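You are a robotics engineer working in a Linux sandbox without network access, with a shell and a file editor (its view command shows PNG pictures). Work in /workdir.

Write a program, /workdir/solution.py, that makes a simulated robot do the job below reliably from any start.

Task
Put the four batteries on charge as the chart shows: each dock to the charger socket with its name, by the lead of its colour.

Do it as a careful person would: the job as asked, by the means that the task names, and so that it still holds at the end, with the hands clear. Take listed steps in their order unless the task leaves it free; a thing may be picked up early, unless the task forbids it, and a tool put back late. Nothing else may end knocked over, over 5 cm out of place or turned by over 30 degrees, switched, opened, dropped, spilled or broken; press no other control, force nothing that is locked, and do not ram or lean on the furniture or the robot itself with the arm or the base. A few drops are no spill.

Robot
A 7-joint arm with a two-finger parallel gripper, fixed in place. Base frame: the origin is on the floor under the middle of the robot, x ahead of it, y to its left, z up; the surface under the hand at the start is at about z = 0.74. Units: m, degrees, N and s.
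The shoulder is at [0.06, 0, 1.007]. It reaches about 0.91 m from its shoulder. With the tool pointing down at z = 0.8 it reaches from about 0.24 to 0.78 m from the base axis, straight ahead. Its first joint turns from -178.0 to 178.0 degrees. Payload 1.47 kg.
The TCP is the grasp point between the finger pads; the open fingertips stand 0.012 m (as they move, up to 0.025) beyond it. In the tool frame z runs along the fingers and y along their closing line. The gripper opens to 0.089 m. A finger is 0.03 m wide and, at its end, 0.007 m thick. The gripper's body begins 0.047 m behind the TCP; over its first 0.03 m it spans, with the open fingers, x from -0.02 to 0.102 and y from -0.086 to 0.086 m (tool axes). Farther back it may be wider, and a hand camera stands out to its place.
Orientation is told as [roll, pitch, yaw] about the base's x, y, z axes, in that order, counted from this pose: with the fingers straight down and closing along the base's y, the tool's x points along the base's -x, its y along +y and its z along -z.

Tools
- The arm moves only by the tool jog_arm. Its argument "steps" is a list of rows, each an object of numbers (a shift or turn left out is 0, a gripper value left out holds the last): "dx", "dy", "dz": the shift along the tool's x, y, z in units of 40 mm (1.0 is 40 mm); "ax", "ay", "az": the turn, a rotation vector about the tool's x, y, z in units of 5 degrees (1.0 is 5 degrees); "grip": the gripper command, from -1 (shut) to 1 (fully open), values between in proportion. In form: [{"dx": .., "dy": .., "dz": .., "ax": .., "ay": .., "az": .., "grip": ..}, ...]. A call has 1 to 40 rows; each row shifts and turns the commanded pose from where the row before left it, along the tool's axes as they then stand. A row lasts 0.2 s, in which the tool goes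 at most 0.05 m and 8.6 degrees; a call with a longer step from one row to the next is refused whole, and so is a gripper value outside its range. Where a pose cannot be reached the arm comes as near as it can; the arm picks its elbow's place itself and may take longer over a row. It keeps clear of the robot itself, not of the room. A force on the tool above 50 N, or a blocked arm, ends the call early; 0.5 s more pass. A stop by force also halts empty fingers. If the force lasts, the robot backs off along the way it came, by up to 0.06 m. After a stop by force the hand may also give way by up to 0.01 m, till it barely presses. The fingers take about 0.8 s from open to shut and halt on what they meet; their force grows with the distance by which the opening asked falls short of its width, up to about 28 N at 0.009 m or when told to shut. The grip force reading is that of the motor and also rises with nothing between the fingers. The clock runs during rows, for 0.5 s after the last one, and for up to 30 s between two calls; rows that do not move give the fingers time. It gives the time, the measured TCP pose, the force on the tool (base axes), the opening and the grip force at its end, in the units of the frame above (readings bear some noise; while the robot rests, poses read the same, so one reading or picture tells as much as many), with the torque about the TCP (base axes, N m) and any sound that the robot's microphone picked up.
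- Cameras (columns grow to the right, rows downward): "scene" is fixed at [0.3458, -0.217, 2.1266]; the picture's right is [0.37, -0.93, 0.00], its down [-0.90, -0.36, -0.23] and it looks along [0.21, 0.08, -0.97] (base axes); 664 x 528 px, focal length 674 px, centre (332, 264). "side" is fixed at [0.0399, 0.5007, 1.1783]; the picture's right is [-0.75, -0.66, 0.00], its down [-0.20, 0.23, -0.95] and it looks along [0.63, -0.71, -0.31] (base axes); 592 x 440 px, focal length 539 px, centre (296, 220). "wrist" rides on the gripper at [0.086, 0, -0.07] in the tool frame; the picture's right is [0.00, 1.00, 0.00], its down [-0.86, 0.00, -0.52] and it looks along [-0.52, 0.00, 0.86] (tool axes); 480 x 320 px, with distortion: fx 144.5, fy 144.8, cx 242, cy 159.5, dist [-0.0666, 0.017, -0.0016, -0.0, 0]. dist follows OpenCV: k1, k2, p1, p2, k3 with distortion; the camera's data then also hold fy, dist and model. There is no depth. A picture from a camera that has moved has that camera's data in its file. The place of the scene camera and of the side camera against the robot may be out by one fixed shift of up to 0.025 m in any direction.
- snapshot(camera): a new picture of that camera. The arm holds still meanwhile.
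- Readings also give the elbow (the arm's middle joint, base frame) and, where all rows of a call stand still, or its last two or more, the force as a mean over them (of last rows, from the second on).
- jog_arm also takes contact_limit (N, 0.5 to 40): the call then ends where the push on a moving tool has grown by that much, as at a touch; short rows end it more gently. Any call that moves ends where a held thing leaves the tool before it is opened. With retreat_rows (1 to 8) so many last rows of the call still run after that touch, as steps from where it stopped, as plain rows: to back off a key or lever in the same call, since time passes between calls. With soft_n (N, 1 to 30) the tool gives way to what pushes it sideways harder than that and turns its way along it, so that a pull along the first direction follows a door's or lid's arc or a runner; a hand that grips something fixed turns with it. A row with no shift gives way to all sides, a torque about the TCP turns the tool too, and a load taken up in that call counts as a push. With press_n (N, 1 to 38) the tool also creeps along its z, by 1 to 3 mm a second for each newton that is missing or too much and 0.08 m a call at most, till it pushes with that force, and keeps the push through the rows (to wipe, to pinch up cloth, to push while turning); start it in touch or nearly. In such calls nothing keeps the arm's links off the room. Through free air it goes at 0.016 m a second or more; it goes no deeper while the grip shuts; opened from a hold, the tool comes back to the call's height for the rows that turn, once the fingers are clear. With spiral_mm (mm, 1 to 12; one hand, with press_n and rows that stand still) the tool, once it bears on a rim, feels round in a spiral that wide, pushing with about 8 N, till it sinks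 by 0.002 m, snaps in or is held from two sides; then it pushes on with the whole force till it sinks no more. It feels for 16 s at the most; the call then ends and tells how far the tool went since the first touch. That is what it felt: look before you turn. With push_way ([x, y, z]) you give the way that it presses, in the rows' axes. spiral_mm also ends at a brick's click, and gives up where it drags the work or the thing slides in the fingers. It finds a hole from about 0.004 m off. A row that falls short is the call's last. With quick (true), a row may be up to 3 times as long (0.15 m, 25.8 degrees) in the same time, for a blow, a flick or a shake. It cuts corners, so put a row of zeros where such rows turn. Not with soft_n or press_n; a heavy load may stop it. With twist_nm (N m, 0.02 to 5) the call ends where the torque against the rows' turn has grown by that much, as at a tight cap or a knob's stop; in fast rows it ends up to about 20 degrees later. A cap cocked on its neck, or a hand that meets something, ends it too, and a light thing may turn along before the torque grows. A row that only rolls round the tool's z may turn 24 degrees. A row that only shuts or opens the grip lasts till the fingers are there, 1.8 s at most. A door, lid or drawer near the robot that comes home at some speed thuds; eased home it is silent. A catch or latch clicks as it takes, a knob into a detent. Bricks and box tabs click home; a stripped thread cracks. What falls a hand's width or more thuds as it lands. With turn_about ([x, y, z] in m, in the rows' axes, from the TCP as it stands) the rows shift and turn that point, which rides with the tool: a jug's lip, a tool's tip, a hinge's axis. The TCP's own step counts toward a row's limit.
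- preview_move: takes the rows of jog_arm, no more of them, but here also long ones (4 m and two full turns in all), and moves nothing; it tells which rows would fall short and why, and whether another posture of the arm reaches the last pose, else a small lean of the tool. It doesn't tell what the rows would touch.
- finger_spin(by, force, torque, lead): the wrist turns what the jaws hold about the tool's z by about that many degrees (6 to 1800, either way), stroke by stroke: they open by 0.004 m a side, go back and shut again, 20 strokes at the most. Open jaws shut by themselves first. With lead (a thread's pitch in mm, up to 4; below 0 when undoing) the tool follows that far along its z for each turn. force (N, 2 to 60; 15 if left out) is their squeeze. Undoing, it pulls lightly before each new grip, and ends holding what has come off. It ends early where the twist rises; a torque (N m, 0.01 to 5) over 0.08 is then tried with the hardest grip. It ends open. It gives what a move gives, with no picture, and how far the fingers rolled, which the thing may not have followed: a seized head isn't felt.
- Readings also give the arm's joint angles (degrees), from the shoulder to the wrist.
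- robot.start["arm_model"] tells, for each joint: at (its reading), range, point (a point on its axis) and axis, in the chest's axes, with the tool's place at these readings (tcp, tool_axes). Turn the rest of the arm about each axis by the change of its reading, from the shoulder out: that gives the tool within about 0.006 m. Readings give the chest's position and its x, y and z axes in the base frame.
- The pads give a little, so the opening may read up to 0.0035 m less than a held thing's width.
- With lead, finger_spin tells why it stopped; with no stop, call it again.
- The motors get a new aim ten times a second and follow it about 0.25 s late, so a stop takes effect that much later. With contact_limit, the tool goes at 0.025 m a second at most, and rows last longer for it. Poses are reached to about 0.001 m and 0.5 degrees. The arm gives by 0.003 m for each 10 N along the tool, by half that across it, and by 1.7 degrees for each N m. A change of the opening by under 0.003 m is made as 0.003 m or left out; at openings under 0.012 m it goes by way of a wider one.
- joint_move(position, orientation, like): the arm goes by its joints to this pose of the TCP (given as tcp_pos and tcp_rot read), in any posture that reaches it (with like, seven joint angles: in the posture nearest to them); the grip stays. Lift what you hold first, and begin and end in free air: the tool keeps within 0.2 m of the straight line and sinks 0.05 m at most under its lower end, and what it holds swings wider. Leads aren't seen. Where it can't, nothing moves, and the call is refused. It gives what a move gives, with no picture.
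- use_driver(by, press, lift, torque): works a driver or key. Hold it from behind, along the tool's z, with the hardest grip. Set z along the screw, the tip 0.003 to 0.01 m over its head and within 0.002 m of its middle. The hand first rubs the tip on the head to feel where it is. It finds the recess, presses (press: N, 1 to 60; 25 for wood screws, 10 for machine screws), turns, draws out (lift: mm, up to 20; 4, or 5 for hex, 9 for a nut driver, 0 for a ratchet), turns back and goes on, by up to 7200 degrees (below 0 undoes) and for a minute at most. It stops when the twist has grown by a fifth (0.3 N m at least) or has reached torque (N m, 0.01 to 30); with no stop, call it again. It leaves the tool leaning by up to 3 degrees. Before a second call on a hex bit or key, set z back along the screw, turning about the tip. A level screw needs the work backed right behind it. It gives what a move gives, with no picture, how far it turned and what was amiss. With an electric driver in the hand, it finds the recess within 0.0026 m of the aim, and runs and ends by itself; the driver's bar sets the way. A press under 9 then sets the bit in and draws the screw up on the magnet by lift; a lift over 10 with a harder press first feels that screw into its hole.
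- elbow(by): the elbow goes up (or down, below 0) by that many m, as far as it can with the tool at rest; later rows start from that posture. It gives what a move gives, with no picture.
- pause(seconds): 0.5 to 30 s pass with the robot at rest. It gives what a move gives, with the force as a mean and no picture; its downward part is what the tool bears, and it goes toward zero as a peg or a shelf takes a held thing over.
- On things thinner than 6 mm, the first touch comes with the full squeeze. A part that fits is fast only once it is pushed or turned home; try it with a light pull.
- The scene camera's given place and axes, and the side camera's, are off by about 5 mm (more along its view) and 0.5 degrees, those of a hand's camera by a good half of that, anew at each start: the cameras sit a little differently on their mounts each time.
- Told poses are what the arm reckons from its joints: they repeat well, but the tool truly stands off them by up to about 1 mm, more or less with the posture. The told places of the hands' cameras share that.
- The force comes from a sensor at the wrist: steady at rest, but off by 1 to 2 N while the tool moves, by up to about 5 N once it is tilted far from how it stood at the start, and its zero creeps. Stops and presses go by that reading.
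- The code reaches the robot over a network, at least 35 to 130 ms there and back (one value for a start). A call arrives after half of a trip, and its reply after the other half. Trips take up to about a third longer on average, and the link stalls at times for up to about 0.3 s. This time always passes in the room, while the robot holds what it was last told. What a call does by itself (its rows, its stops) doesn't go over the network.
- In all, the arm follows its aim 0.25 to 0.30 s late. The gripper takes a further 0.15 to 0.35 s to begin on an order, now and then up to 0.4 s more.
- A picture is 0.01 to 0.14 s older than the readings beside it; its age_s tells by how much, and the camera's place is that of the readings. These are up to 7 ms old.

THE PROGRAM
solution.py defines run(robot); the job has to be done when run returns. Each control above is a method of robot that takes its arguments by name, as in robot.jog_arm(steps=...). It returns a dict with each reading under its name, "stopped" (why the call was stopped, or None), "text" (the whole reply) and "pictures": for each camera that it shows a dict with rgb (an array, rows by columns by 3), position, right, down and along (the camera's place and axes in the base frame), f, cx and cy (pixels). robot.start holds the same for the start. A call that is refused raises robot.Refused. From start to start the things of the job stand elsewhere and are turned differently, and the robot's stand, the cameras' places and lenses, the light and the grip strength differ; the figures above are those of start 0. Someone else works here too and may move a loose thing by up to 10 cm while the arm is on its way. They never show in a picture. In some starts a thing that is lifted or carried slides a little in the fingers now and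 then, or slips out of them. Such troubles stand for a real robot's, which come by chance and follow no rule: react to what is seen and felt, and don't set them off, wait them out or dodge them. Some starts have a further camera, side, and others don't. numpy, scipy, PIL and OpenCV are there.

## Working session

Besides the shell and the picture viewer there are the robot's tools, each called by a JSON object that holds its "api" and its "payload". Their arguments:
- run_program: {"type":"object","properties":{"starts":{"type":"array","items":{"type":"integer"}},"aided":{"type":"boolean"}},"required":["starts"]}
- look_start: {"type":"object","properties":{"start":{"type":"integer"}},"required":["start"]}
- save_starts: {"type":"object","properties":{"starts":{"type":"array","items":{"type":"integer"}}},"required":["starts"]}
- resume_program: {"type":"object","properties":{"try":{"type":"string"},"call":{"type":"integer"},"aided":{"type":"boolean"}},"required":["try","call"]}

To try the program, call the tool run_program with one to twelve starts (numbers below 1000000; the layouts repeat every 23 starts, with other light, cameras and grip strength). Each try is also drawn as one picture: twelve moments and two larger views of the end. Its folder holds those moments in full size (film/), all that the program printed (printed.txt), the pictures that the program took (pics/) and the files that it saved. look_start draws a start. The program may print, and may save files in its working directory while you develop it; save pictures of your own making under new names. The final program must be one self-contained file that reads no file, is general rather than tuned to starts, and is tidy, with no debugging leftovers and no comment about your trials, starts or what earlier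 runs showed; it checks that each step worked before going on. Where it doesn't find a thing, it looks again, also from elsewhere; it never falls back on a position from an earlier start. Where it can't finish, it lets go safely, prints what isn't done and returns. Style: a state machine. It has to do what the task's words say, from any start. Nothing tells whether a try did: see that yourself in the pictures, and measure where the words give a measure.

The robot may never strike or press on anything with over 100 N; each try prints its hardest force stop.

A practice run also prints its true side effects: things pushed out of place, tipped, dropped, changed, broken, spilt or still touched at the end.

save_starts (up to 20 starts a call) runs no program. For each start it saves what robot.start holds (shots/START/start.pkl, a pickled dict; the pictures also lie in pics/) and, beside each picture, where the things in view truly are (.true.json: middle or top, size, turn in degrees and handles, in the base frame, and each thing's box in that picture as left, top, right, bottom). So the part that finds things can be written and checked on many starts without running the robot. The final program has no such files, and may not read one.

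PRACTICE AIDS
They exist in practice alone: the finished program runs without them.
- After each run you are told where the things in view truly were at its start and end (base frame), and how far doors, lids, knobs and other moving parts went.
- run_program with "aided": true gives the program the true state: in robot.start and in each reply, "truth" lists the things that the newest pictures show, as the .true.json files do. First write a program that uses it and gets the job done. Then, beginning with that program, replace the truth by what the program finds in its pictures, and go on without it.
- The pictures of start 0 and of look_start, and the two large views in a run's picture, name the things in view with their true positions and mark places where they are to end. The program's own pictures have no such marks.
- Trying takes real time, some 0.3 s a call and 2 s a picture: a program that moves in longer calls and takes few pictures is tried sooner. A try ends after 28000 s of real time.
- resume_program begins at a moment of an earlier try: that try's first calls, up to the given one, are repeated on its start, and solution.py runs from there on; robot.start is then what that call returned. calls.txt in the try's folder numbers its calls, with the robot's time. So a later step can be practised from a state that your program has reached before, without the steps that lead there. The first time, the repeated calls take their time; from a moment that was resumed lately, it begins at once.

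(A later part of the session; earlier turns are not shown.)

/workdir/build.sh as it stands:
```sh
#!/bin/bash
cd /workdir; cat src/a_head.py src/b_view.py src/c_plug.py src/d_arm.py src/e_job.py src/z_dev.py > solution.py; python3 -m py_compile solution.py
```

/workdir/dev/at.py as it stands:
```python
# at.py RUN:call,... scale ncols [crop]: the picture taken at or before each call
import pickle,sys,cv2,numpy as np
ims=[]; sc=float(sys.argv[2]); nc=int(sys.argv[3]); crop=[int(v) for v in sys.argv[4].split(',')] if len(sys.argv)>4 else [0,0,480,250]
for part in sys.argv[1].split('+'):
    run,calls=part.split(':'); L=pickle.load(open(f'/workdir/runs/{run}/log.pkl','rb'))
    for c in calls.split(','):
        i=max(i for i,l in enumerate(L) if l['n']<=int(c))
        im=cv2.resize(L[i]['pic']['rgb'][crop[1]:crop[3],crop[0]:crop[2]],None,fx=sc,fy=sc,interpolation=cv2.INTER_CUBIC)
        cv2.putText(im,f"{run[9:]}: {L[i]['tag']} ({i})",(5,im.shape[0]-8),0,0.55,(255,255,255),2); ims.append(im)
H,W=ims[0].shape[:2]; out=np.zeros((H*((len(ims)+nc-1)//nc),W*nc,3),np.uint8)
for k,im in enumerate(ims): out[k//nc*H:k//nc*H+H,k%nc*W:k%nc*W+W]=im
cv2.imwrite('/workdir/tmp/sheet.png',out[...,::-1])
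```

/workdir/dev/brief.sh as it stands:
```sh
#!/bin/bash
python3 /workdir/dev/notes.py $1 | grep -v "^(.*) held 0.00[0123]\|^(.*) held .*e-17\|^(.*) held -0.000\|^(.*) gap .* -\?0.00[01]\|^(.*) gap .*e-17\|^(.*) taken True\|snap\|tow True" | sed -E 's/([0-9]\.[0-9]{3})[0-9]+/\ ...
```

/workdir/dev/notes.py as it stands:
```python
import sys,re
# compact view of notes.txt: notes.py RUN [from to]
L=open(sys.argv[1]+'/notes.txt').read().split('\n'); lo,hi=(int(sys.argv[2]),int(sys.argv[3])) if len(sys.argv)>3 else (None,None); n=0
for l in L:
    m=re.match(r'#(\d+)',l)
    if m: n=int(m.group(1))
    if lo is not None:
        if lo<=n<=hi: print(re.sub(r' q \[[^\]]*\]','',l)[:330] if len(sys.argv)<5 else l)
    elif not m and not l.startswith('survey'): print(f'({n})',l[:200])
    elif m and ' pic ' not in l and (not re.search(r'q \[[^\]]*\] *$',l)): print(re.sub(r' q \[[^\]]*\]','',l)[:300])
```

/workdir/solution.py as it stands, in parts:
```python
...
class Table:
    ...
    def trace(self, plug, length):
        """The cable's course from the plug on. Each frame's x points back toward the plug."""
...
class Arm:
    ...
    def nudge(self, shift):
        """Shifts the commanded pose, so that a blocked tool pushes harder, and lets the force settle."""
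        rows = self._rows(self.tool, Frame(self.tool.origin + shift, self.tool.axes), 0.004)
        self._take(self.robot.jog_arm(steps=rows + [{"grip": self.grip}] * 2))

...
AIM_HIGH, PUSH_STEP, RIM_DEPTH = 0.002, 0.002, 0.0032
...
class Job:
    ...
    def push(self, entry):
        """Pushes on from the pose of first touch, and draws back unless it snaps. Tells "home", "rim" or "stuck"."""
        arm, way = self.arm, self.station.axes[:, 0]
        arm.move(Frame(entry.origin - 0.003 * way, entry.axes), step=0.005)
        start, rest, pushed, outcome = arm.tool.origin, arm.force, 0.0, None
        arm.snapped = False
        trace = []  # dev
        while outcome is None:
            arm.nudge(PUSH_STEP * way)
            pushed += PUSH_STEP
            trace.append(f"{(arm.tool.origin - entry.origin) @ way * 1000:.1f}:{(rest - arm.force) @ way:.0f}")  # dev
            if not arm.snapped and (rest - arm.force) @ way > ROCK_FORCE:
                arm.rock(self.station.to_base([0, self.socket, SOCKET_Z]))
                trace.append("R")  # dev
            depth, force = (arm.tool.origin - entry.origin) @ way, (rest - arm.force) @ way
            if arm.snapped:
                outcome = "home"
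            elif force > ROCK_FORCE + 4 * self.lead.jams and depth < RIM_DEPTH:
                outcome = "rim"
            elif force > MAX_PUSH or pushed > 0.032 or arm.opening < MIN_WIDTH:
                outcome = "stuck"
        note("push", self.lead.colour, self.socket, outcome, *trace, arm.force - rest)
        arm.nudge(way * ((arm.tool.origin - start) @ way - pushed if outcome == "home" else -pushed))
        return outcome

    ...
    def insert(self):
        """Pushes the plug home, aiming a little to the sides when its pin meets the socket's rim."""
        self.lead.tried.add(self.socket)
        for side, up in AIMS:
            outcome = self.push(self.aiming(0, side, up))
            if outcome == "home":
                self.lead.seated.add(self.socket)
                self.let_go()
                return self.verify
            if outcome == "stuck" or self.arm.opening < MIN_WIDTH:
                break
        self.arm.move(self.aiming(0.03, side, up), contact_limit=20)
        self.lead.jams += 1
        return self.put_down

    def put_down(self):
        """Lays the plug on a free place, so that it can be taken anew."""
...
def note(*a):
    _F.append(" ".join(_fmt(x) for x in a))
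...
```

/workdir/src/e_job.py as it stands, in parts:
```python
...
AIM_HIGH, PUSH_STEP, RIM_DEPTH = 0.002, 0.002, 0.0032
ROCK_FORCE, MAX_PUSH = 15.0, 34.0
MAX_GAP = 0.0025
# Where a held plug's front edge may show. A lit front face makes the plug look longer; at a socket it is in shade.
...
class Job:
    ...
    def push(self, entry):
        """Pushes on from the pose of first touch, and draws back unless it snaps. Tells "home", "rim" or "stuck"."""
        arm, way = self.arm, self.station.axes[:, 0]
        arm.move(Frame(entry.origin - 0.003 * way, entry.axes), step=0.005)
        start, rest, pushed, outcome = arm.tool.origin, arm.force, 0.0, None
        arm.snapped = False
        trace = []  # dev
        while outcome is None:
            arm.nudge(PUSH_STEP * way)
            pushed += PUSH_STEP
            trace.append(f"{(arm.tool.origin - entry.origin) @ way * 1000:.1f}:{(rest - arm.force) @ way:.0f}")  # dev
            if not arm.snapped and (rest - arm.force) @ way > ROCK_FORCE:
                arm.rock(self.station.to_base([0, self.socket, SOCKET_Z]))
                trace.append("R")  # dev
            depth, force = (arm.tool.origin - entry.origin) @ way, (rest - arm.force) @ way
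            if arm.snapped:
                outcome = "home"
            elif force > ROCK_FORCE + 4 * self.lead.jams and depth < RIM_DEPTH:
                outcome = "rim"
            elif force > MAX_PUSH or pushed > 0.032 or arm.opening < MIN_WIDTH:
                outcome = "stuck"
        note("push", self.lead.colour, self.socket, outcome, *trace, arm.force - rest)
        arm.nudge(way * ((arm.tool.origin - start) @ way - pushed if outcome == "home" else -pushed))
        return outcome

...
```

View /workdir/tmp/sheet.png

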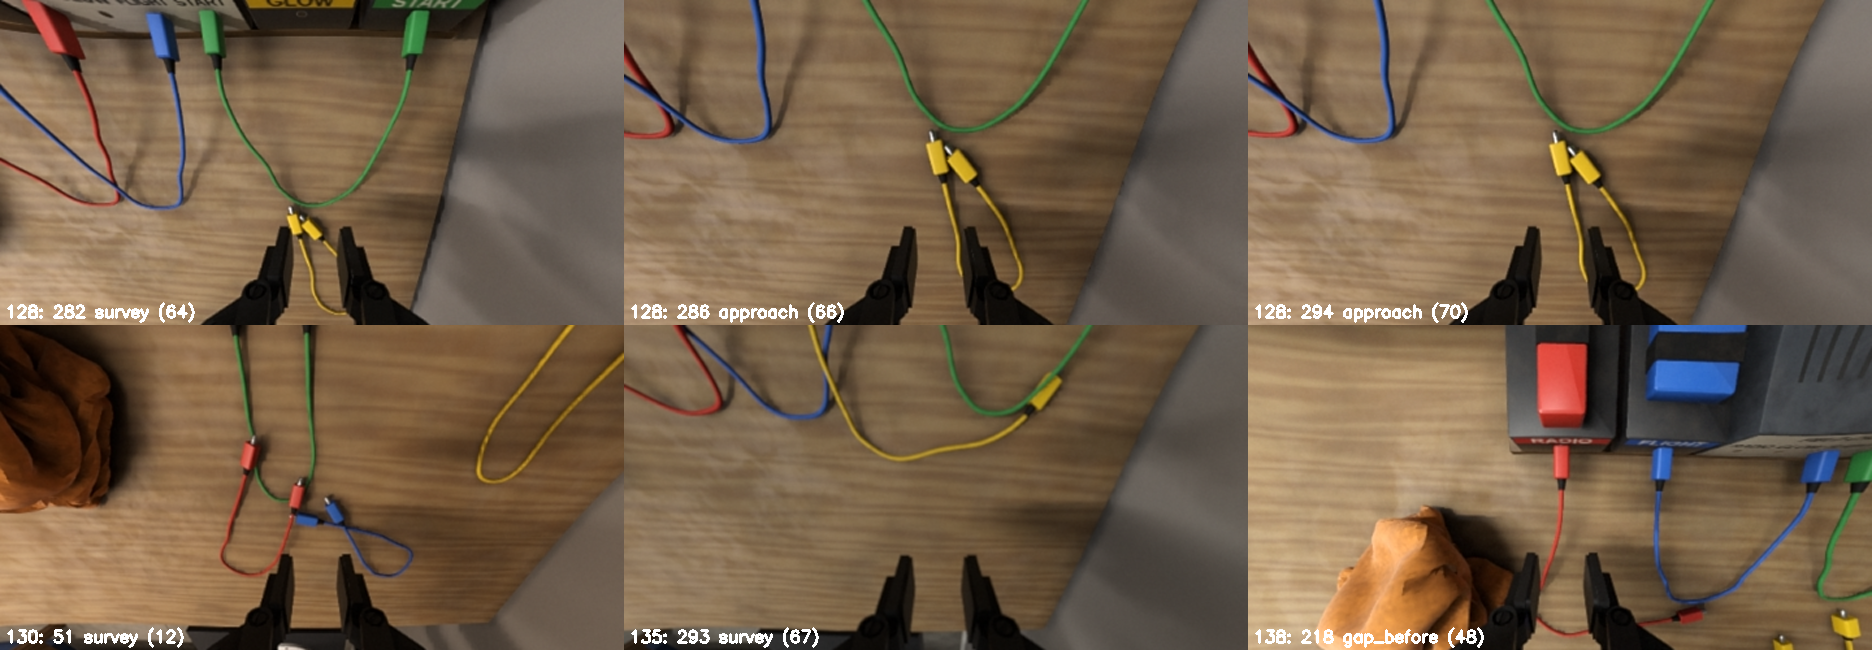

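```bash
cd /workdir; ./build.sh; python3 - <<'EOF'
s=open('solution.py').read()
a='''        note("push", self.lead.colour'''
b='''        if outcome == "home":
            trace.append("|")
            for k in (1, 1, 1):
                arm.nudge(k * PUSH_STEP * way); pushed += k * PUSH_STEP
                trace.append(f"{(arm.tool.origin - entry.origin) @ way * 1000:.1f}:{(rest - arm.force) @ way:.0f}")
            trace.append("| pull")
            for k in range(12):
                arm.nudge(-PUSH_STEP * way); pushed -= PUSH_STEP
                trace.append(f"{(arm.tool.origin - entry.origin) @ way * 1000:.1f}:{(rest - arm.force) @ way:.0f}")
                if (rest - arm.force) @ way < -2: break
'''
assert s.count(a)==1
open('solution.py','w').write(s.replace(a,b+a))
EOF
python3 -m py_compile solution.py
```

```text
(no output)
```

{"api": "run_program", "payload": {"starts": [139,118]}}

```text
start 139: the program ran to its end; ended at 569 s after 357 calls; force stops 0; side effects: none; picture: runs/033_start139/film.png
truly, at the start (base frame, m): red lead middle [0.472, -0.035, 0.743]; red plug middle [0.578, -0.018, 0.746], turned -97.0 degrees; red plug middle [0.57, -0.078, 0.746], turned -97.0 degrees; blue lead middle [0.481, 0.178, 0.743]; blue plug middle [0.57, 0.238, 0.746], turned -72.0 degrees; blue plug middle [0.588, 0.181, 0.746], turned -72.0 degrees; yellow lead middle [0.525, -0.199, 0.743]; yellow plug middle [0.631, -0.182, 0.746], turned -97.0 degrees; yellow plug middle [0.623, -0.242, 0.746], turned -97.0 degrees; green lead middle [0.503, 0.087, 0.743]; green plug middle [0.609, 0.104, 0.746], turned -97.0 degrees; green plug middle [0.601, 0.044, 0.746], turned -97.0 degrees
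truly, at the end (base frame, m): red lead middle [0.605, 0.148, 0.762]; red plug middle [0.702, 0.07, 0.776], turned 90.0 degrees; red plug middle [0.701, 0.227, 0.775], turned 90.0 degrees; blue lead middle [0.605, 0.065, 0.759]; blue plug middle [0.701, 0.139, 0.776], turned -90.0 degrees; blue plug middle [0.702, -0.01, 0.776], turned -90.0 degrees; yellow lead middle [0.605, -0.044, 0.758]; yellow plug middle [0.702, 0.03, 0.776], turned -90.0 degrees; yellow plug middle [0.702, -0.119, 0.776], turned -91.0 degrees; green lead middle [0.606, -0.13, 0.759]; green plug middle [0.702, -0.05, 0.776], turned -90.0 degrees; green plug middle [0.702, -0.207, 0.776], turned -90.0 degrees; orange t-shirt middle [0.557, 0.374, 0.777], its own corners (two of the hem, then the upper outer ends) [[0.577, 0.319, 0.743], [0.54, 0.373, 0.741], [0.574, 0.467, 0.741], [0.607, 0.395, 0.741]], the middle of its top edge [0.574, 0.413, 0.793], 17% lying open
All four docks are connected.

start 118: the program ran to its end; ended at 560 s after 356 calls; force stops 0; side effects: none; picture: runs/033_start118/film.png
truly, at the start (base frame, m): red lead middle [0.482, -0.25, 0.743]; red plug middle [0.574, -0.194, 0.746], turned -75.0 degrees; red plug middle [0.59, -0.252, 0.746], turned -75.0 degrees; blue lead middle [0.554, 0.031, 0.743]; blue plug middle [0.652, 0.076, 0.746], turned -82.0 degrees; blue plug middle [0.661, 0.017, 0.746], turned -82.0 degrees; yellow lead middle [0.465, -0.35, 0.743]; yellow plug middle [0.557, -0.295, 0.746], turned -75.0 degrees; yellow plug middle [0.572, -0.353, 0.746], turned -75.0 degrees; green lead middle [0.561, -0.14, 0.743]; green plug middle [0.669, -0.133, 0.746], turned -102.0 degrees; green plug middle [0.656, -0.191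, 0.746], turned -102.0 degrees
truly, at the end (base frame, m): red lead middle [0.606, -0.001, 0.76]; red plug middle [0.702, 0.077, 0.776], turned -90.0 degrees; red plug middle [0.701, -0.08, 0.777], turned -90.0 degrees; blue lead middle [0.605, -0.085, 0.758]; blue plug middle [0.702, -0.011, 0.776], turned -90.0 degrees; blue plug middle [0.702, -0.16, 0.776], turned -90.0 degrees; yellow lead middle [0.605, -0.194, 0.759]; yellow plug middle [0.702, -0.12, 0.776], turned -90.0 degrees; yellow plug middle [0.702, -0.269, 0.776], turned -90.0 degrees; green lead middle [0.606, -0.28, 0.759]; green plug middle [0.702, -0.2, 0.776], turned -90.0 degrees; green plug middle [0.702, -0.357, 0.776], turned -90.0 degrees; orange t-shirt middle [0.557, 0.224, 0.777], its own corners (two of the hem, then the upper outer ends) [[0.577, 0.169, 0.743], [0.54, 0.223, 0.741], [0.574, 0.317, 0.741], [0.607, 0.245, 0.741]], the middle of its top edge [0.574, 0.263, 0.793], 17% lying open
All four docks are connected.
```

```bash
cd /workdir; grep -h '^push' runs/033_*/notes.txt | sed 's/home .* \(\S* \S* \S* |\) \(.*| pull\)/home \1 \2/' | cut -c1-200; grep -h '^inspect' runs/033_*/notes.txt; grep -h "heard" runs/033_start118/notes.txt | sed 's/.*\] *//' | sort | uniq -c
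```

```text
push blue -0.02 home 4.8:13 5.6:17 R | 9.0:14 10.1:15 10.1:21 | pull 10.1:17 10.1:11 10.0:7 9.9:3 9.9:-1 9.8:-7 [7.4 -1.5 -7.7]
push blue 0.129 home 4.6:10 6.2:9 9.0:10 | 9.2:13 9.2:18 9.3:23 | pull 9.3:18 9.2:13 9.2:9 9.1:4 9.0:-1 8.9:-5 [5.4 1.1 -7.5]
push red 0.217 home 4.3:10 6.9:9 8.7:10 | 8.8:14 8.8:19 8.9:23 | pull 8.9:19 8.8:14 8.8:10 8.7:4 8.6:1 8.5:-4 [3.7 2.8 -7]
push red 0.06 home 5.5:10 7.0:11 9.1:11 | 9.5:15 9.5:18 9.8:25 | pull 9.8:20 9.7:14 9.7:9 9.6:6 9.5:2 9.4:-5 [5.1 0.8 -7.3]
push yellow 0.02 home 4.3:12 7.0:11 8.8:11 | 8.9:14 9.0:22 9.1:25 | pull 9.1:22 9.0:18 9.0:11 8.9:7 8.9:2 8.7:-5 [4.6 0.9 -6.7]
push yellow -0.129 home 4.9:13 5.4:17 R | 9.4:13 10.2:17 10.2:22 | pull 10.2:17 10.2:13 10.1:6 10.0:3 9.9:-3 [2.6 -0.3 -4.8]
push green -0.217 home 4.4:12 5.3:15 8.2:14 | 9.2:15 9.2:21 9.3:24 | pull 9.3:22 9.3:18 9.2:10 9.1:5 9.1:2 9.0:-3 [2.7 0.1 -5.2]
push green -0.06 home R 7.1:16 R | 9.1:15 9.3:19 9.4:24 | pull 9.4:21 9.3:16 9.2:9 9.2:4 9.1:-0 9.1:-4 [3.5 -1.5 -6.4]
push yellow 0.02 home 3.7:7 4.7:10 7.4:10 | 8.8:11 8.7:15 8.8:20 | pull 8.8:17 8.7:12 8.7:6 8.6:2 8.5:-3 [2.7 0.1 -7]
push yellow -0.129 home 5.0:9 7.1:9 9.0:9 | 9.0:12 9.1:18 9.2:23 | pull 9.2:18 9.1:13 9.1:8 9.0:4 9.0:1 8.9:-4 [4.2 1.6 -6.4]
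push green -0.217 home 5.6:17 R 8.8:14 | 10.0:17 10.1:23 10.3:27 | pull 10.2:23 10.2:17 10.1:11 10.1:6 10.0:2 9.8:-3 [3 -0.2 -4.3]
push green -0.06 home 5.2:15 7.2:16 R | 8.9:15 9.3:19 9.4:23 | pull 9.4:20 9.3:15 9.3:10 9.2:5 9.1:-0 9.0:-5 [4.8 0.1 -7.2]
push blue -0.02 home 3.9:11 6.3:10 8.2:10 | 8.3:14 8.4:20 8.5:26 | pull 8.5:21 8.4:15 8.4:10 8.3:4 8.2:-0 8.2:-2 [2.5 0.2 -5.8]
push blue 0.129 home 3.5:11 6.0:10 7.9:10 | 8.0:14 8.1:19 8.3:24 | pull 8.3:19 8.1:14 8.0:11 7.9:6 7.8:2 7.6:-3 [3 1.5 -5.2]
push red 0.217 home 2.7:14 3.8:17 R | 7.5:10 7.7:15 7.8:21 | pull 7.8:15 7.6:10 7.6:8 7.4:3 7.3:-0 7.2:-5 [5.4 3.6 -6.7]
push red 0.06 home 4.7:10 7.3:8 9.0:10 | 9.0:15 9.1:21 9.2:25 | pull 9.1:21 9.1:15 9.0:10 8.9:5 8.9:3 8.8:-2 [2.4 0.3 -6.2]
inspect {0.217:-2.949e-17 0.129:-2.949e-17 0.06:-2.949e-17 -0.02:-0.0002 0.02:-0.0002 -0.06:-0.0002 -0.129:-0.0004 -0.217:-0.0004}
inspect {0.217:0.0008 0.129:0.0004 0.06:-2.949e-17 -0.02:-2.949e-17 0.02:0.0002 -0.06:-2.949e-17 -0.129:-0.0006 -0.217:-0.0002}
      8 heard: snap
```

```bash
cd /workdir; python3 - <<'EOF'
def sub(path, pairs):
    s=open(path).read()
    for a,b in pairs:
        assert s.count(a)==1,(path,a)
        s=s.replace(a,b)
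    open(path,'w').write(s)
sub('src/e_job.py',[
("ROCK_FORCE, MAX_PUSH = 15.0, 34.0\n","ROCK_FORCE, MAX_PUSH, HOME_STEPS = 15.0, 34.0, 3\n"),
('''        """Pushes on from the pose of first touch, and draws back unless it snaps. Tells "home", "rim" or "stuck"."""''',
 '''        """Pushes on from the pose of first touch, and past the snap to the socket's bottom. Else it draws back.

        Tells "home", "rim" or "stuck".
        """'''),
('''        start, rest, pushed, outcome = arm.tool.origin, arm.force, 0.0, None
        arm.snapped = False
''','''        start, rest, pushed, outcome = arm.tool.origin, arm.force, 0.0, None
        arm.snapped, steps_past_snap = False, 0
'''),
('''        while outcome is None:
            arm.nudge''','''        while outcome is None:
            steps_past_snap += arm.snapped
            arm.nudge'''),
('''                outcome = "home"
''','''                outcome = "home" if steps_past_snap == HOME_STEPS or force > MAX_PUSH else None
'''),
])
EOF
./build.sh; sed -n '/def push/,/return outcome/p' src/e_job.py; cp -r src tmp/src_v034
```

```text
    def push(self, entry):
        """Pushes on from the pose of first touch, and past the snap to the socket's bottom. Else it draws back.

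        Tells "home", "rim" or "stuck".
        """
        arm, way = self.arm, self.station.axes[:, 0]
        arm.move(Frame(entry.origin - 0.003 * way, entry.axes), step=0.005)
        start, rest, pushed, outcome = arm.tool.origin, arm.force, 0.0, None
        arm.snapped, steps_past_snap = False, 0
        trace = []  # dev
        while outcome is None:
            steps_past_snap += arm.snapped
            arm.nudge(PUSH_STEP * way)
            pushed += PUSH_STEP
            trace.append(f"{(arm.tool.origin - entry.origin) @ way * 1000:.1f}:{(rest - arm.force) @ way:.0f}")  # dev
            if not arm.snapped and (rest - arm.force) @ way > ROCK_FORCE:
                arm.rock(self.station.to_base([0, self.socket, SOCKET_Z]))
                trace.append("R")  # dev
            depth, force = (arm.tool.origin - entry.origin) @ way, (rest - arm.force) @ way
            if arm.snapped:
                outcome = "home" if steps_past_snap == HOME_STEPS or force > MAX_PUSH else None
            elif force > ROCK_FORCE + 4 * self.lead.jams and depth < RIM_DEPTH:
                outcome = "rim"
            elif force > MAX_PUSH or pushed > 0.032 or arm.opening < MIN_WIDTH:
                outcome = "stuck"
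        note("push", self.lead.colour, self.socket, outcome, *trace, arm.force - rest)
        arm.nudge(way * ((arm.tool.origin - start) @ way - pushed if outcome == "home" else -pushed))
        return outcome
```

{"api": "run_program", "payload": {"starts": [140,141,142,143,144,145,146,147]}}

```text
start 140: the program ran to its end; ended at 731 s after 413 calls; force stops 0; side effects: none; picture: runs/034_start140/film.png
truly, at the start (base frame, m): red lead middle [0.5, -0.128, 0.743]; red plug middle [0.606, -0.115, 0.747], turned -102.0 degrees; red plug middle [0.597, -0.174, 0.746], turned -100.0 degrees; blue lead middle [0.532, 0.113, 0.743]; blue plug middle [0.639, 0.119, 0.746], turned -103.0 degrees; blue plug middle [0.625, 0.06, 0.746], turned -103.0 degrees; yellow lead middle [0.565, -0.28, 0.743]; yellow plug middle [0.673, -0.271, 0.746], turned -102.0 degrees; yellow plug middle [0.661, -0.33, 0.746], turned -102.0 degrees; green lead middle [0.569, -0.065, 0.744]; green plug middle [0.642, 0.016, 0.746], turned -58.0 degrees; green plug middle [0.671, -0.036, 0.746], turned -57.0 degrees
truly, at the end (base frame, m): red lead middle [0.606, 0.049, 0.759]; red plug middle [0.702, 0.127, 0.776], turned -90.0 degrees; red plug middle [0.702, -0.03, 0.776], turned -90.0 degrees; blue lead middle [0.605, -0.035, 0.758]; blue plug middle [0.702, 0.039, 0.776], turned -90.0 degrees; blue plug middle [0.702, -0.11, 0.776], turned -90.0 degrees; yellow lead middle [0.605, -0.144, 0.757]; yellow plug middle [0.702, -0.07, 0.776], turned -90.0 degrees; yellow plug middle [0.702, -0.219, 0.776], turned -90.0 degrees; green lead middle [0.605, -0.231, 0.759]; green plug middle [0.702, -0.15, 0.776], turned -90.0 degrees; green plug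 middle [0.701, -0.307, 0.775], turned -90.0 degrees; orange t-shirt middle [0.557, 0.274, 0.777], its own corners (two of the hem, then the upper outer ends) [[0.577, 0.219, 0.743], [0.54, 0.273, 0.741], [0.574, 0.367, 0.741], [0.607, 0.295, 0.741]], the middle of its top edge [0.574, 0.313, 0.793], 17% lying open
All four docks are connected.

start 141: the program ran to its end; ended at 535 s after 322 calls; force stops 0; side effects: none; picture: runs/034_start141/film.png
truly, at the start (base frame, m): red lead middle [0.482, -0.25, 0.743]; red plug middle [0.574, -0.194, 0.746], turned -75.0 degrees; red plug middle [0.59, -0.252, 0.746], turned -75.0 degrees; blue lead middle [0.554, 0.031, 0.743]; blue plug middle [0.652, 0.076, 0.746], turned -82.0 degrees; blue plug middle [0.661, 0.017, 0.746], turned -82.0 degrees; yellow lead middle [0.465, -0.35, 0.743]; yellow plug middle [0.557, -0.295, 0.746], turned -75.0 degrees; yellow plug middle [0.572, -0.353, 0.746], turned -75.0 degrees; green lead middle [0.561, -0.14, 0.743]; green plug middle [0.669, -0.133, 0.746], turned -102.0 degrees; green plug middle [0.656, -0.191, 0.746], turned -102.0 degrees; orange t-shirt middle [0.557, 0.224, 0.777], its own corners (two of the hem, then the upper outer ends) [[0.577, 0.169, 0.743], [0.54, 0.223, 0.741], [0.574, 0.317, 0.741], [0.607, 0.245, 0.741]], the middle of its top edge [0.574, 0.263, 0.793], 17% lying open
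truly, at the end (base frame, m): red lead middle [0.605, -0.001, 0.76]; red plug middle [0.702, 0.077, 0.776], turned -90.0 degrees; red plug middle [0.701, -0.08, 0.777], turned -90.0 degrees; blue lead middle [0.605, -0.085, 0.758]; blue plug middle [0.702, -0.011, 0.776], turned -90.0 degrees; blue plug middle [0.702, -0.16, 0.776], turned -90.0 degrees; yellow lead middle [0.605, -0.194, 0.759]; yellow plug middle [0.702, -0.12, 0.776], turned -90.0 degrees; yellow plug middle [0.702, -0.269, 0.776], turned -90.0 degrees; green lead middle [0.606, -0.279, 0.759]; green plug middle [0.702, -0.2, 0.776], turned -90.0 degrees; green plug middle [0.702, -0.357, 0.776], turned -90.0 degrees; orange t-shirt middle [0.557, 0.224, 0.777], its own corners (two of the hem, then the upper outer ends) [[0.577, 0.169, 0.743], [0.54, 0.223, 0.741], [0.574, 0.317, 0.741], [0.607, 0.245, 0.741]], the middle of its top edge [0.574, 0.263, 0.793], 17% lying open
All four docks are connected.

start 142: the program ran to its end; ended at 679 s after 366 calls; force stops 0; side effects: none; picture: runs/034_start142/film.png
truly, at the start (base frame, m): red lead middle [0.53, -0.088, 0.743]; red plug middle [0.637, -0.099, 0.746], turned -112.0 degrees; red plug middle [0.615, -0.154, 0.746], turned -112.0 degrees; blue lead middle [0.439, 0.096, 0.743]; blue plug middle [0.543, 0.123, 0.746], turned -92.0 degrees; blue plug middle [0.541, 0.063, 0.746], turned -92.0 degrees; yellow lead middle [0.534, -0.35, 0.743]; yellow plug middle [0.617, -0.291, 0.746], turned -61.0 degrees; yellow plug middle [0.645, -0.344, 0.746], turned -61.0 degrees; green lead middle [0.562, 0.021, 0.747]; green plug middle [0.672, 0.03, 0.746], turned -107.0 degrees; green plug middle [0.654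, -0.028, 0.746], turned -107.0 degrees; orange t-shirt middle [0.557, 0.274, 0.777], its own corners (two of the hem, then the upper outer ends) [[0.577, 0.219, 0.743], [0.54, 0.273, 0.741], [0.574, 0.367, 0.741], [0.607, 0.295, 0.741]], the middle of its top edge [0.574, 0.313, 0.793], 17% lying open
truly, at the end (base frame, m): red lead middle [0.606, 0.049, 0.76]; red plug middle [0.702, 0.127, 0.776], turned -90.0 degrees; red plug middle [0.702, -0.03, 0.777], turned -90.0 degrees; blue lead middle [0.605, -0.036, 0.758]; blue plug middle [0.702, 0.039, 0.776], turned -90.0 degrees; blue plug middle [0.702, -0.11, 0.776], turned -90.0 degrees; yellow lead middle [0.606, -0.135, 0.759]; yellow plug middle [0.702, -0.07, 0.776], turned -89.0 degrees; yellow plug middle [0.702, -0.219, 0.776], turned -90.0 degrees; green lead middle [0.606, -0.233, 0.762]; green plug middle [0.702, -0.15, 0.776], turned -90.0 degrees; green plug middle [0.702, -0.307, 0.776], turned -91.0 degrees; orange t-shirt middle [0.557, 0.274, 0.777], its own corners (two of the hem, then the upper outer ends) [[0.577, 0.219, 0.743], [0.54, 0.273, 0.741], [0.574, 0.367, 0.741], [0.607, 0.295, 0.741]], the middle of its top edge [0.574, 0.313, 0.793], 17% lying open
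All four docks are connected.

start 143: the program ran to its end; ended at 596 s after 328 calls; force stops 0; side effects: none; picture: runs/034_start143/film.png
truly, at the start (base frame, m): red lead middle [0.515, -0.11, 0.744]; red plug middle [0.621, -0.125, 0.746], turned -116.0 degrees; red plug middle [0.597, -0.18, 0.746], turned -113.0 degrees; blue lead middle [0.544, 0.103, 0.743]; blue plug middle [0.646, 0.138, 0.746], turned -87.0 degrees; blue plug middle [0.649, 0.078, 0.746], turned -87.0 degrees; yellow lead middle [0.532, -0.281, 0.743]; yellow plug middle [0.632, -0.24, 0.746], turned -84.0 degrees; yellow plug middle [0.638, -0.3, 0.746], turned -84.0 degrees; green lead middle [0.484, -0.096, 0.744]; green plug middle [0.559, -0.018, 0.747], turned -59.0 degrees; green plug middle [0.588, -0.07, 0.747], turned -61.0 degrees; orange t-shirt middle [0.557, 0.274, 0.777], its own corners (two of the hem, then the upper outer ends) [[0.577, 0.219, 0.743], [0.54, 0.273, 0.741], [0.574, 0.367, 0.741], [0.607, 0.295, 0.741]], the middle of its top edge [0.574, 0.313, 0.793], 17% lying open
truly, at the end (base frame, m): red lead middle [0.605, 0.05, 0.759]; red plug middle [0.702, 0.127, 0.776], turned -90.0 degrees; red plug middle [0.702, -0.03, 0.776], turned -90.0 degrees; blue lead middle [0.605, -0.035, 0.758]; blue plug middle [0.702, 0.039, 0.776], turned -90.0 degrees; blue plug middle [0.702, -0.11, 0.776], turned -90.0 degrees; yellow lead middle [0.605, -0.143, 0.759]; yellow plug middle [0.702, -0.07, 0.776], turned -90.0 degrees; yellow plug middle [0.702, -0.219, 0.776], turned -90.0 degrees; green lead middle [0.676, -0.196, 0.768]; green plug middle [0.7, -0.307, 0.775], turned 55.0 degrees; green plug middle [0.702,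 -0.15, 0.776], turned 162.0 degrees; orange t-shirt middle [0.557, 0.274, 0.777], its own corners (two of the hem, then the upper outer ends) [[0.577, 0.219, 0.743], [0.54, 0.273, 0.741], [0.574, 0.367, 0.741], [0.607, 0.295, 0.741]], the middle of its top edge [0.574, 0.313, 0.793], 17% lying open
All four docks are connected.

start 144: the program ran to its end; ended at 672 s after 370 calls; force stops 0; side effects: none; picture: runs/034_start144/film.png
truly, at the start (base frame, m): red lead middle [0.496, -0.191, 0.745]; red plug middle [0.586, -0.136, 0.747], turned -74.0 degrees; red plug middle [0.604, -0.186, 0.747], turned -74.0 degrees; blue lead middle [0.471, 0.124, 0.743]; blue plug middle [0.576, 0.097, 0.746], turned -121.0 degrees; blue plug middle [0.545, 0.045, 0.746], turned -121.0 degrees; yellow lead middle [0.562, -0.186, 0.743]; yellow plug middle [0.669, -0.195, 0.746], turned -114.0 degrees; yellow plug middle [0.647, -0.251, 0.746], turned -111.0 degrees; green lead middle [0.515, -0.021, 0.743]; green plug middle [0.622, -0.024, 0.746], turned -108.0 degrees; green plug middle [0.604, -0.082, 0.746], turned -108.0 degrees; orange t-shirt middle [0.557, 0.274, 0.777], its own corners (two of the hem, then the upper outer ends) [[0.577, 0.219, 0.743], [0.54, 0.273, 0.741], [0.574, 0.367, 0.741], [0.607, 0.295, 0.741]], the middle of its top edge [0.574, 0.313, 0.793], 17% lying open
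truly, at the end (base frame, m): red lead middle [0.605, 0.051, 0.76]; red plug middle [0.702, 0.127, 0.776], turned -90.0 degrees; red plug middle [0.702, -0.03, 0.776], turned -90.0 degrees; blue lead middle [0.605, -0.036, 0.758]; blue plug middle [0.702, 0.039, 0.776], turned -90.0 degrees; blue plug middle [0.702, -0.11, 0.776], turned -90.0 degrees; yellow lead middle [0.605, -0.144, 0.759]; yellow plug middle [0.702, -0.07, 0.776], turned -89.0 degrees; yellow plug middle [0.702, -0.219, 0.776], turned -90.0 degrees; green lead middle [0.606, -0.228, 0.76]; green plug middle [0.702, -0.15, 0.776], turned -90.0 degrees; green plug middle [0.702, -0.307, 0.776], turned -90.0 degrees; orange t-shirt middle [0.557, 0.274, 0.777], its own corners (two of the hem, then the upper outer ends) [[0.577, 0.219, 0.743], [0.54, 0.273, 0.741], [0.574, 0.367, 0.741], [0.607, 0.295, 0.741]], the middle of its top edge [0.574, 0.313, 0.793], 17% lying open
All four docks are connected.

start 145: the program ran to its end; ended at 652 s after 356 calls; force stops 0; side effects: none; picture: runs/034_start145/film.png
truly, at the start (base frame, m): red lead middle [0.568, -0.139, 0.744]; red plug middle [0.674, -0.118, 0.746], turned -95.0 degrees; red plug middle [0.668, -0.178, 0.746], turned -95.0 degrees; blue lead middle [0.466, 0.061, 0.743]; blue plug middle [0.566, 0.102, 0.746], turned -84.0 degrees; blue plug middle [0.572, 0.042, 0.746], turned -84.0 degrees; yellow lead middle [0.464, -0.289, 0.743]; yellow plug middle [0.549, -0.224, 0.746], turned -69.0 degrees; yellow plug middle [0.571, -0.28, 0.746], turned -69.0 degrees; green lead middle [0.539, -0.094, 0.744]; green plug middle [0.611, -0.014, 0.746], turned -57.0 degrees; green plug middle [0.643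, -0.064, 0.747], turned -59.0 degrees
truly, at the end (base frame, m): red lead middle [0.606, 0.043, 0.761]; red plug middle [0.702, 0.127, 0.776], turned -90.0 degrees; red plug middle [0.702, -0.03, 0.776], turned -90.0 degrees; blue lead middle [0.605, -0.036, 0.759]; blue plug middle [0.702, 0.039, 0.776], turned -90.0 degrees; blue plug middle [0.702, -0.11, 0.776], turned -90.0 degrees; yellow lead middle [0.605, -0.144, 0.758]; yellow plug middle [0.702, -0.07, 0.776], turned -90.0 degrees; yellow plug middle [0.702, -0.219, 0.776], turned -90.0 degrees; green lead middle [0.606, -0.228, 0.762]; green plug middle [0.702, -0.307, 0.776], turned 90.0 degrees; green plug middle [0.702, -0.15, 0.776], turned 90.0 degrees; orange t-shirt middle [0.557, 0.274, 0.777], its own corners (two of the hem, then the upper outer ends) [[0.577, 0.219, 0.743], [0.54, 0.273, 0.741], [0.575, 0.366, 0.741], [0.607, 0.295, 0.741]], the middle of its top edge [0.574, 0.313, 0.793], 17% lying open
All four docks are connected.

start 146: the program ran to its end; ended at 626 s after 370 calls; force stops 0; side effects: none; picture: runs/034_start146/film.png
truly, at the start (base frame, m): red lead middle [0.479, -0.141, 0.743]; red plug middle [0.578, -0.1, 0.746], turned -84.0 degrees; red plug middle [0.585, -0.16, 0.746], turned -84.0 degrees; blue lead middle [0.522, 0.093, 0.743]; blue plug middle [0.627, 0.118, 0.746], turned -93.0 degrees; blue plug middle [0.624, 0.058, 0.746], turned -93.0 degrees; yellow lead middle [0.453, -0.267, 0.743]; yellow plug middle [0.546, -0.213, 0.746], turned -76.0 degrees; yellow plug middle [0.561, -0.271, 0.746], turned -76.0 degrees; green lead middle [0.562, -0.05, 0.743]; green plug middle [0.668, -0.049, 0.746], turned -103.0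 degrees; green plug middle [0.655, -0.108, 0.746], turned -103.0 degrees
truly, at the end (base frame, m): red lead middle [0.606, 0.05, 0.759]; red plug middle [0.702, 0.127, 0.776], turned -90.0 degrees; red plug middle [0.702, -0.03, 0.776], turned -90.0 degrees; blue lead middle [0.605, -0.036, 0.758]; blue plug middle [0.702, 0.038, 0.776], turned -88.0 degrees; blue plug middle [0.702, -0.11, 0.776], turned -90.0 degrees; yellow lead middle [0.605, -0.145, 0.758]; yellow plug middle [0.702, -0.07, 0.776], turned -89.0 degrees; yellow plug middle [0.702, -0.219, 0.776], turned -90.0 degrees; green lead middle [0.606, -0.225, 0.76]; green plug middle [0.702, -0.15, 0.776], turned -90.0 degrees; green plug middle [0.702, -0.307, 0.776], turned -90.0 degrees; orange t-shirt middle [0.557, 0.274, 0.777], its own corners (two of the hem, then the upper outer ends) [[0.577, 0.219, 0.743], [0.54, 0.273, 0.741], [0.575, 0.366, 0.741], [0.607, 0.295, 0.741]], the middle of its top edge [0.574, 0.313, 0.793], 17% lying open
All four docks are connected.

start 147: the program ran to its end; ended at 648 s after 351 calls; force stops 0; side effects: none; picture: runs/034_start147/film.png
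truly, at the start (base frame, m): red lead middle [0.48, -0.061, 0.744]; red plug middle [0.574, -0.012, 0.746], turned -78.0 degrees; red plug middle [0.588, -0.065, 0.747], turned -78.0 degrees; blue lead middle [0.52, 0.254, 0.743]; blue plug middle [0.626, 0.236, 0.746], turned -116.0 degrees; blue plug middle [0.6, 0.182, 0.746], turned -116.0 degrees; yellow lead middle [0.469, -0.102, 0.744]; yellow plug middle [0.581, -0.146, 0.746], turned -120.0 degrees; yellow plug middle [0.503, -0.2, 0.746], turned -138.0 degrees; green lead middle [0.539, 0.025, 0.743]; green plug middle [0.635, 0.074, 0.746], turned -79.0 degrees; green plug middle [0.647, 0.016, 0.746], turned -79.0 degrees
truly, at the end (base frame, m): red lead middle [0.605, 0.145, 0.767]; red plug middle [0.702, 0.07, 0.776], turned 90.0 degrees; red plug middle [0.702, 0.227, 0.776], turned 69.0 degrees; blue lead middle [0.605, 0.065, 0.758]; blue plug middle [0.702, 0.139, 0.776], turned -90.0 degrees; blue plug middle [0.702, -0.01, 0.776], turned -90.0 degrees; yellow lead middle [0.605, -0.037, 0.761]; yellow plug middle [0.702, 0.03, 0.776], turned -90.0 degrees; yellow plug middle [0.702, -0.119, 0.776], turned -90.0 degrees; green lead middle [0.606, -0.128, 0.758]; green plug middle [0.702, -0.05, 0.776], turned -90.0 degrees; green plug middle [0.702, -0.207, 0.776], turned -90.0 degrees; orange t-shirt middle [0.557, 0.374, 0.777], its own corners (two of the hem, then the upper outer ends) [[0.577, 0.319, 0.743], [0.54, 0.373, 0.741], [0.575, 0.466, 0.741], [0.607, 0.395, 0.741]], the middle of its top edge [0.574, 0.413, 0.793], 17% lying open
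All four docks are connected.
```

```bash
cd /workdir; export OMP_NUM_THREADS=1; dev/brief.sh runs/034_start143 200 | grep -i "green\|inspect" | grep -v touch; grep "^gap green" runs/034_start143/notes.txt; grep -n "pic " runs/034_start143/notes.txt | awk '{print $1,$4}' | sed 's/.*#//; s/look<look<//' | tr '\n' ';'
```

```text
(15) station [0.715 -0.090 0.739] -0.060 {red:[0.217 0.06] blue:[0.129 -0.02] yellow:[-0.129 0.02] green:[-0.217 -0.06]}
(38) stage green for blue True
(38) relocate green [-0.312 -0.015 0.027] -32.58 3.426 top 0.236 to [-0.373 -0.08 0.029] -90.06
(257) stage green for green False
(259) approach green -0.217 [-0.235 -0.064] heading 46.13 1.037 [8.593 0.028]
(282) push green -0.217 home -1.6:0 -0.4:3 -0.5:7 0.3:9 0.4:15 R 0.6:16 R 5.2:11 5.2:15 5.5:18 R 9.0:15 9.1:19 9.2:24 [-24 6.1 4.2]
(296) approach green -0.06 [-0.217 -0.219] heading -133.6 1.007 [3.566 0.028]
(314) push green -0.06 home -0.7:0 0.6:3 1.7:4 3.1:6 4.0:9 6.0:11 7.5:11 8.8:12 8.8:16 8.8:21 [-20.9 2.3 6.5]
(327) inspect {0.217:-2.949e-17 0.129:-0.000 0.06:-0.000 -0.02:-0.000 0.02:-2.949e-17 -0.06:-0.000 -0.129:-0.000 -0.217:0.001}
gap green -0.217 0.0016
gap green -0.06 -0.0004
6 look<find_station<run;8 look<find_station<run;11 look<find_station<run;13 look<find_station<run;15 look<find_station<run;18 survey;20 survey;22 survey;34 survey;36 survey;38 survey;50 survey;52 survey;54 survey;56 approach;61 holds_plug;63 holds_plug;82 gap_before;84 survey;86 survey;88 survey;90 approach;95 holds_plug;97 holds_plug;115 gap_before;117 survey;119 survey;121 survey;123 approach;128 holds_plug;130 holds_plug;147 gap_before;149 survey;151 survey;153 survey;155 approach;160 holds_plug;162 holds_plug;181 gap_before;183 survey;185 survey;187 survey;189 approach;194 holds_plug;196 holds_plug;216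 gap_before;219 survey;221 survey;223 survey;225 approach;230 holds_plug;232 holds_plug;251 gap_before;253 survey;255 survey;257 survey;259 approach;264 holds_plug;266 holds_plug;288 gap_before;290 survey;292 survey;294 survey;296 approach;301 holds_plug;303 holds_plug;320 gap_before;323 inspect;325 inspect;327 inspect;
```

```bash
cd /workdir; export OMP_NUM_THREADS=1; python3 dev/notes.py runs/034_start143 266 287 | cut -c1-130; python3 dev/at.py 034_start143:34,50,259,266,288,296,320,327+031_start120:400 1.3 3
```

```text
#266 pic 58 look<look<holds_plug
held 0.0008 0.0179
#267 move t496 [0.6766 -0.3075 0.8014] [0.2 19.9 179.8] F [-0.6 0.2 -1] w 0.0179 27.7 
#268 nudge t497 [0.6776 -0.308 0.801] [0.2 19.9 179.8] F [-0.7 0.1 -0.9] w 0.0179 27.7 
#269 nudge t498 [0.6788 -0.3082 0.8009] [0.2 19.8 179.7] F [-3.5 -0.1 -0.8] w 0.0179 27.9 
#270 nudge t500 [0.6787 -0.3088 0.7996] [0.1 19.5 179.7] F [-8 1.2 0] w 0.0175 27.9 
#271 nudge t501 [0.6795 -0.3093 0.7987] [0.1 19.3 179.6] F [-9.6 0.7 -0.2] w 0.0133 27.4 
#272 nudge t502 [0.6796 -0.3094 0.7989] [-0.1 19.1 179.6] F [-15.7 2.6 2.3] w 0.0133 27.8 
#273 rock t505 [0.6797 -0.3095 0.7982] [-0.2 18.9 179.3] F [-13.8 1.7 1.1] w 0.0133 28 
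#274 nudge t506 [0.6798 -0.3095 0.7982] [-0.2 18.7 179.2] F [-16.6 2.1 1.6] w 0.0133 28.3 
#275 rock t509 [0.6843 -0.3074 0.796] [-0.3 18.7 179.5] F [-7 1.5 -3.8] w 0.0133 28.3 
#276 nudge t510 [0.6844 -0.3074 0.7961] [-0.4 18.6 179.5] F [-11.9 3 -1.5] w 0.0133 28.4 
#277 nudge t511 [0.6844 -0.3075 0.7962] [-0.4 18.5 179.6] F [-15.3 4.2 -0.3] w 0.0133 27.8 
#278 nudge t512 [0.6847 -0.3075 0.7963] [-0.5 18.3 179.5] F [-19 4.9 1.2] w 0.0133 28 
#279 rock t515 [0.6882 -0.3076 0.797] [-0.3 18.3 179.8] F [-11.8 2.9 -0.8] w 0.0133 28  heard: snap
#280 nudge t516 [0.6882 -0.3076 0.7971] [-0.3 18.2 179.8] F [-15.8 3.6 -0.1] w 0.0133 28.3 
#281 nudge t518 [0.6883 -0.3077 0.7971] [-0.4 18 179.8] F [-19.5 5 1.3] w 0.0133 28.3 
#282 nudge t519 [0.6884 -0.3077 0.7972] [-0.5 17.8 179.8] F [-24.6 6.3 3.2] w 0.0133 28.1 
push green -0.217 home -1.6:0 -0.4:3 -0.5:7 0.3:9 0.4:15 R 0.6:16 R 5.2:11 5.2:15 5.5:18 R 9.0:15 9.1:19 9.2:24 [-24 6.1 4.2]
#283 nudge t520 [0.688 -0.3074 0.7971] [-0.1 19 179.9] F [-0.8 1.1 -8.5] w 0.0133 27.3 
#284 jaws t523 [0.6881 -0.3073 0.798] [0 18.7 -180] F [-0.4 0.5 -0.8] w 0.0231 0 
#285 move t525 [0.6753 -0.3086 0.8395] [-0.2 19.8 179.5] F [-0.3 0.3 -0.9] w 0.0231 0 
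#286 jaws t526 [0.6745 -0.3086 0.8389] [-0.2 19.8 179.4] F [-0.3 0.2 -0.7] w 0.03 0 
#287 move t528 [0.6152 -0.3072 0.849] [0.2 20.1 -180] F [-0.5 0.2 -0.7] w 0.03 0 
```

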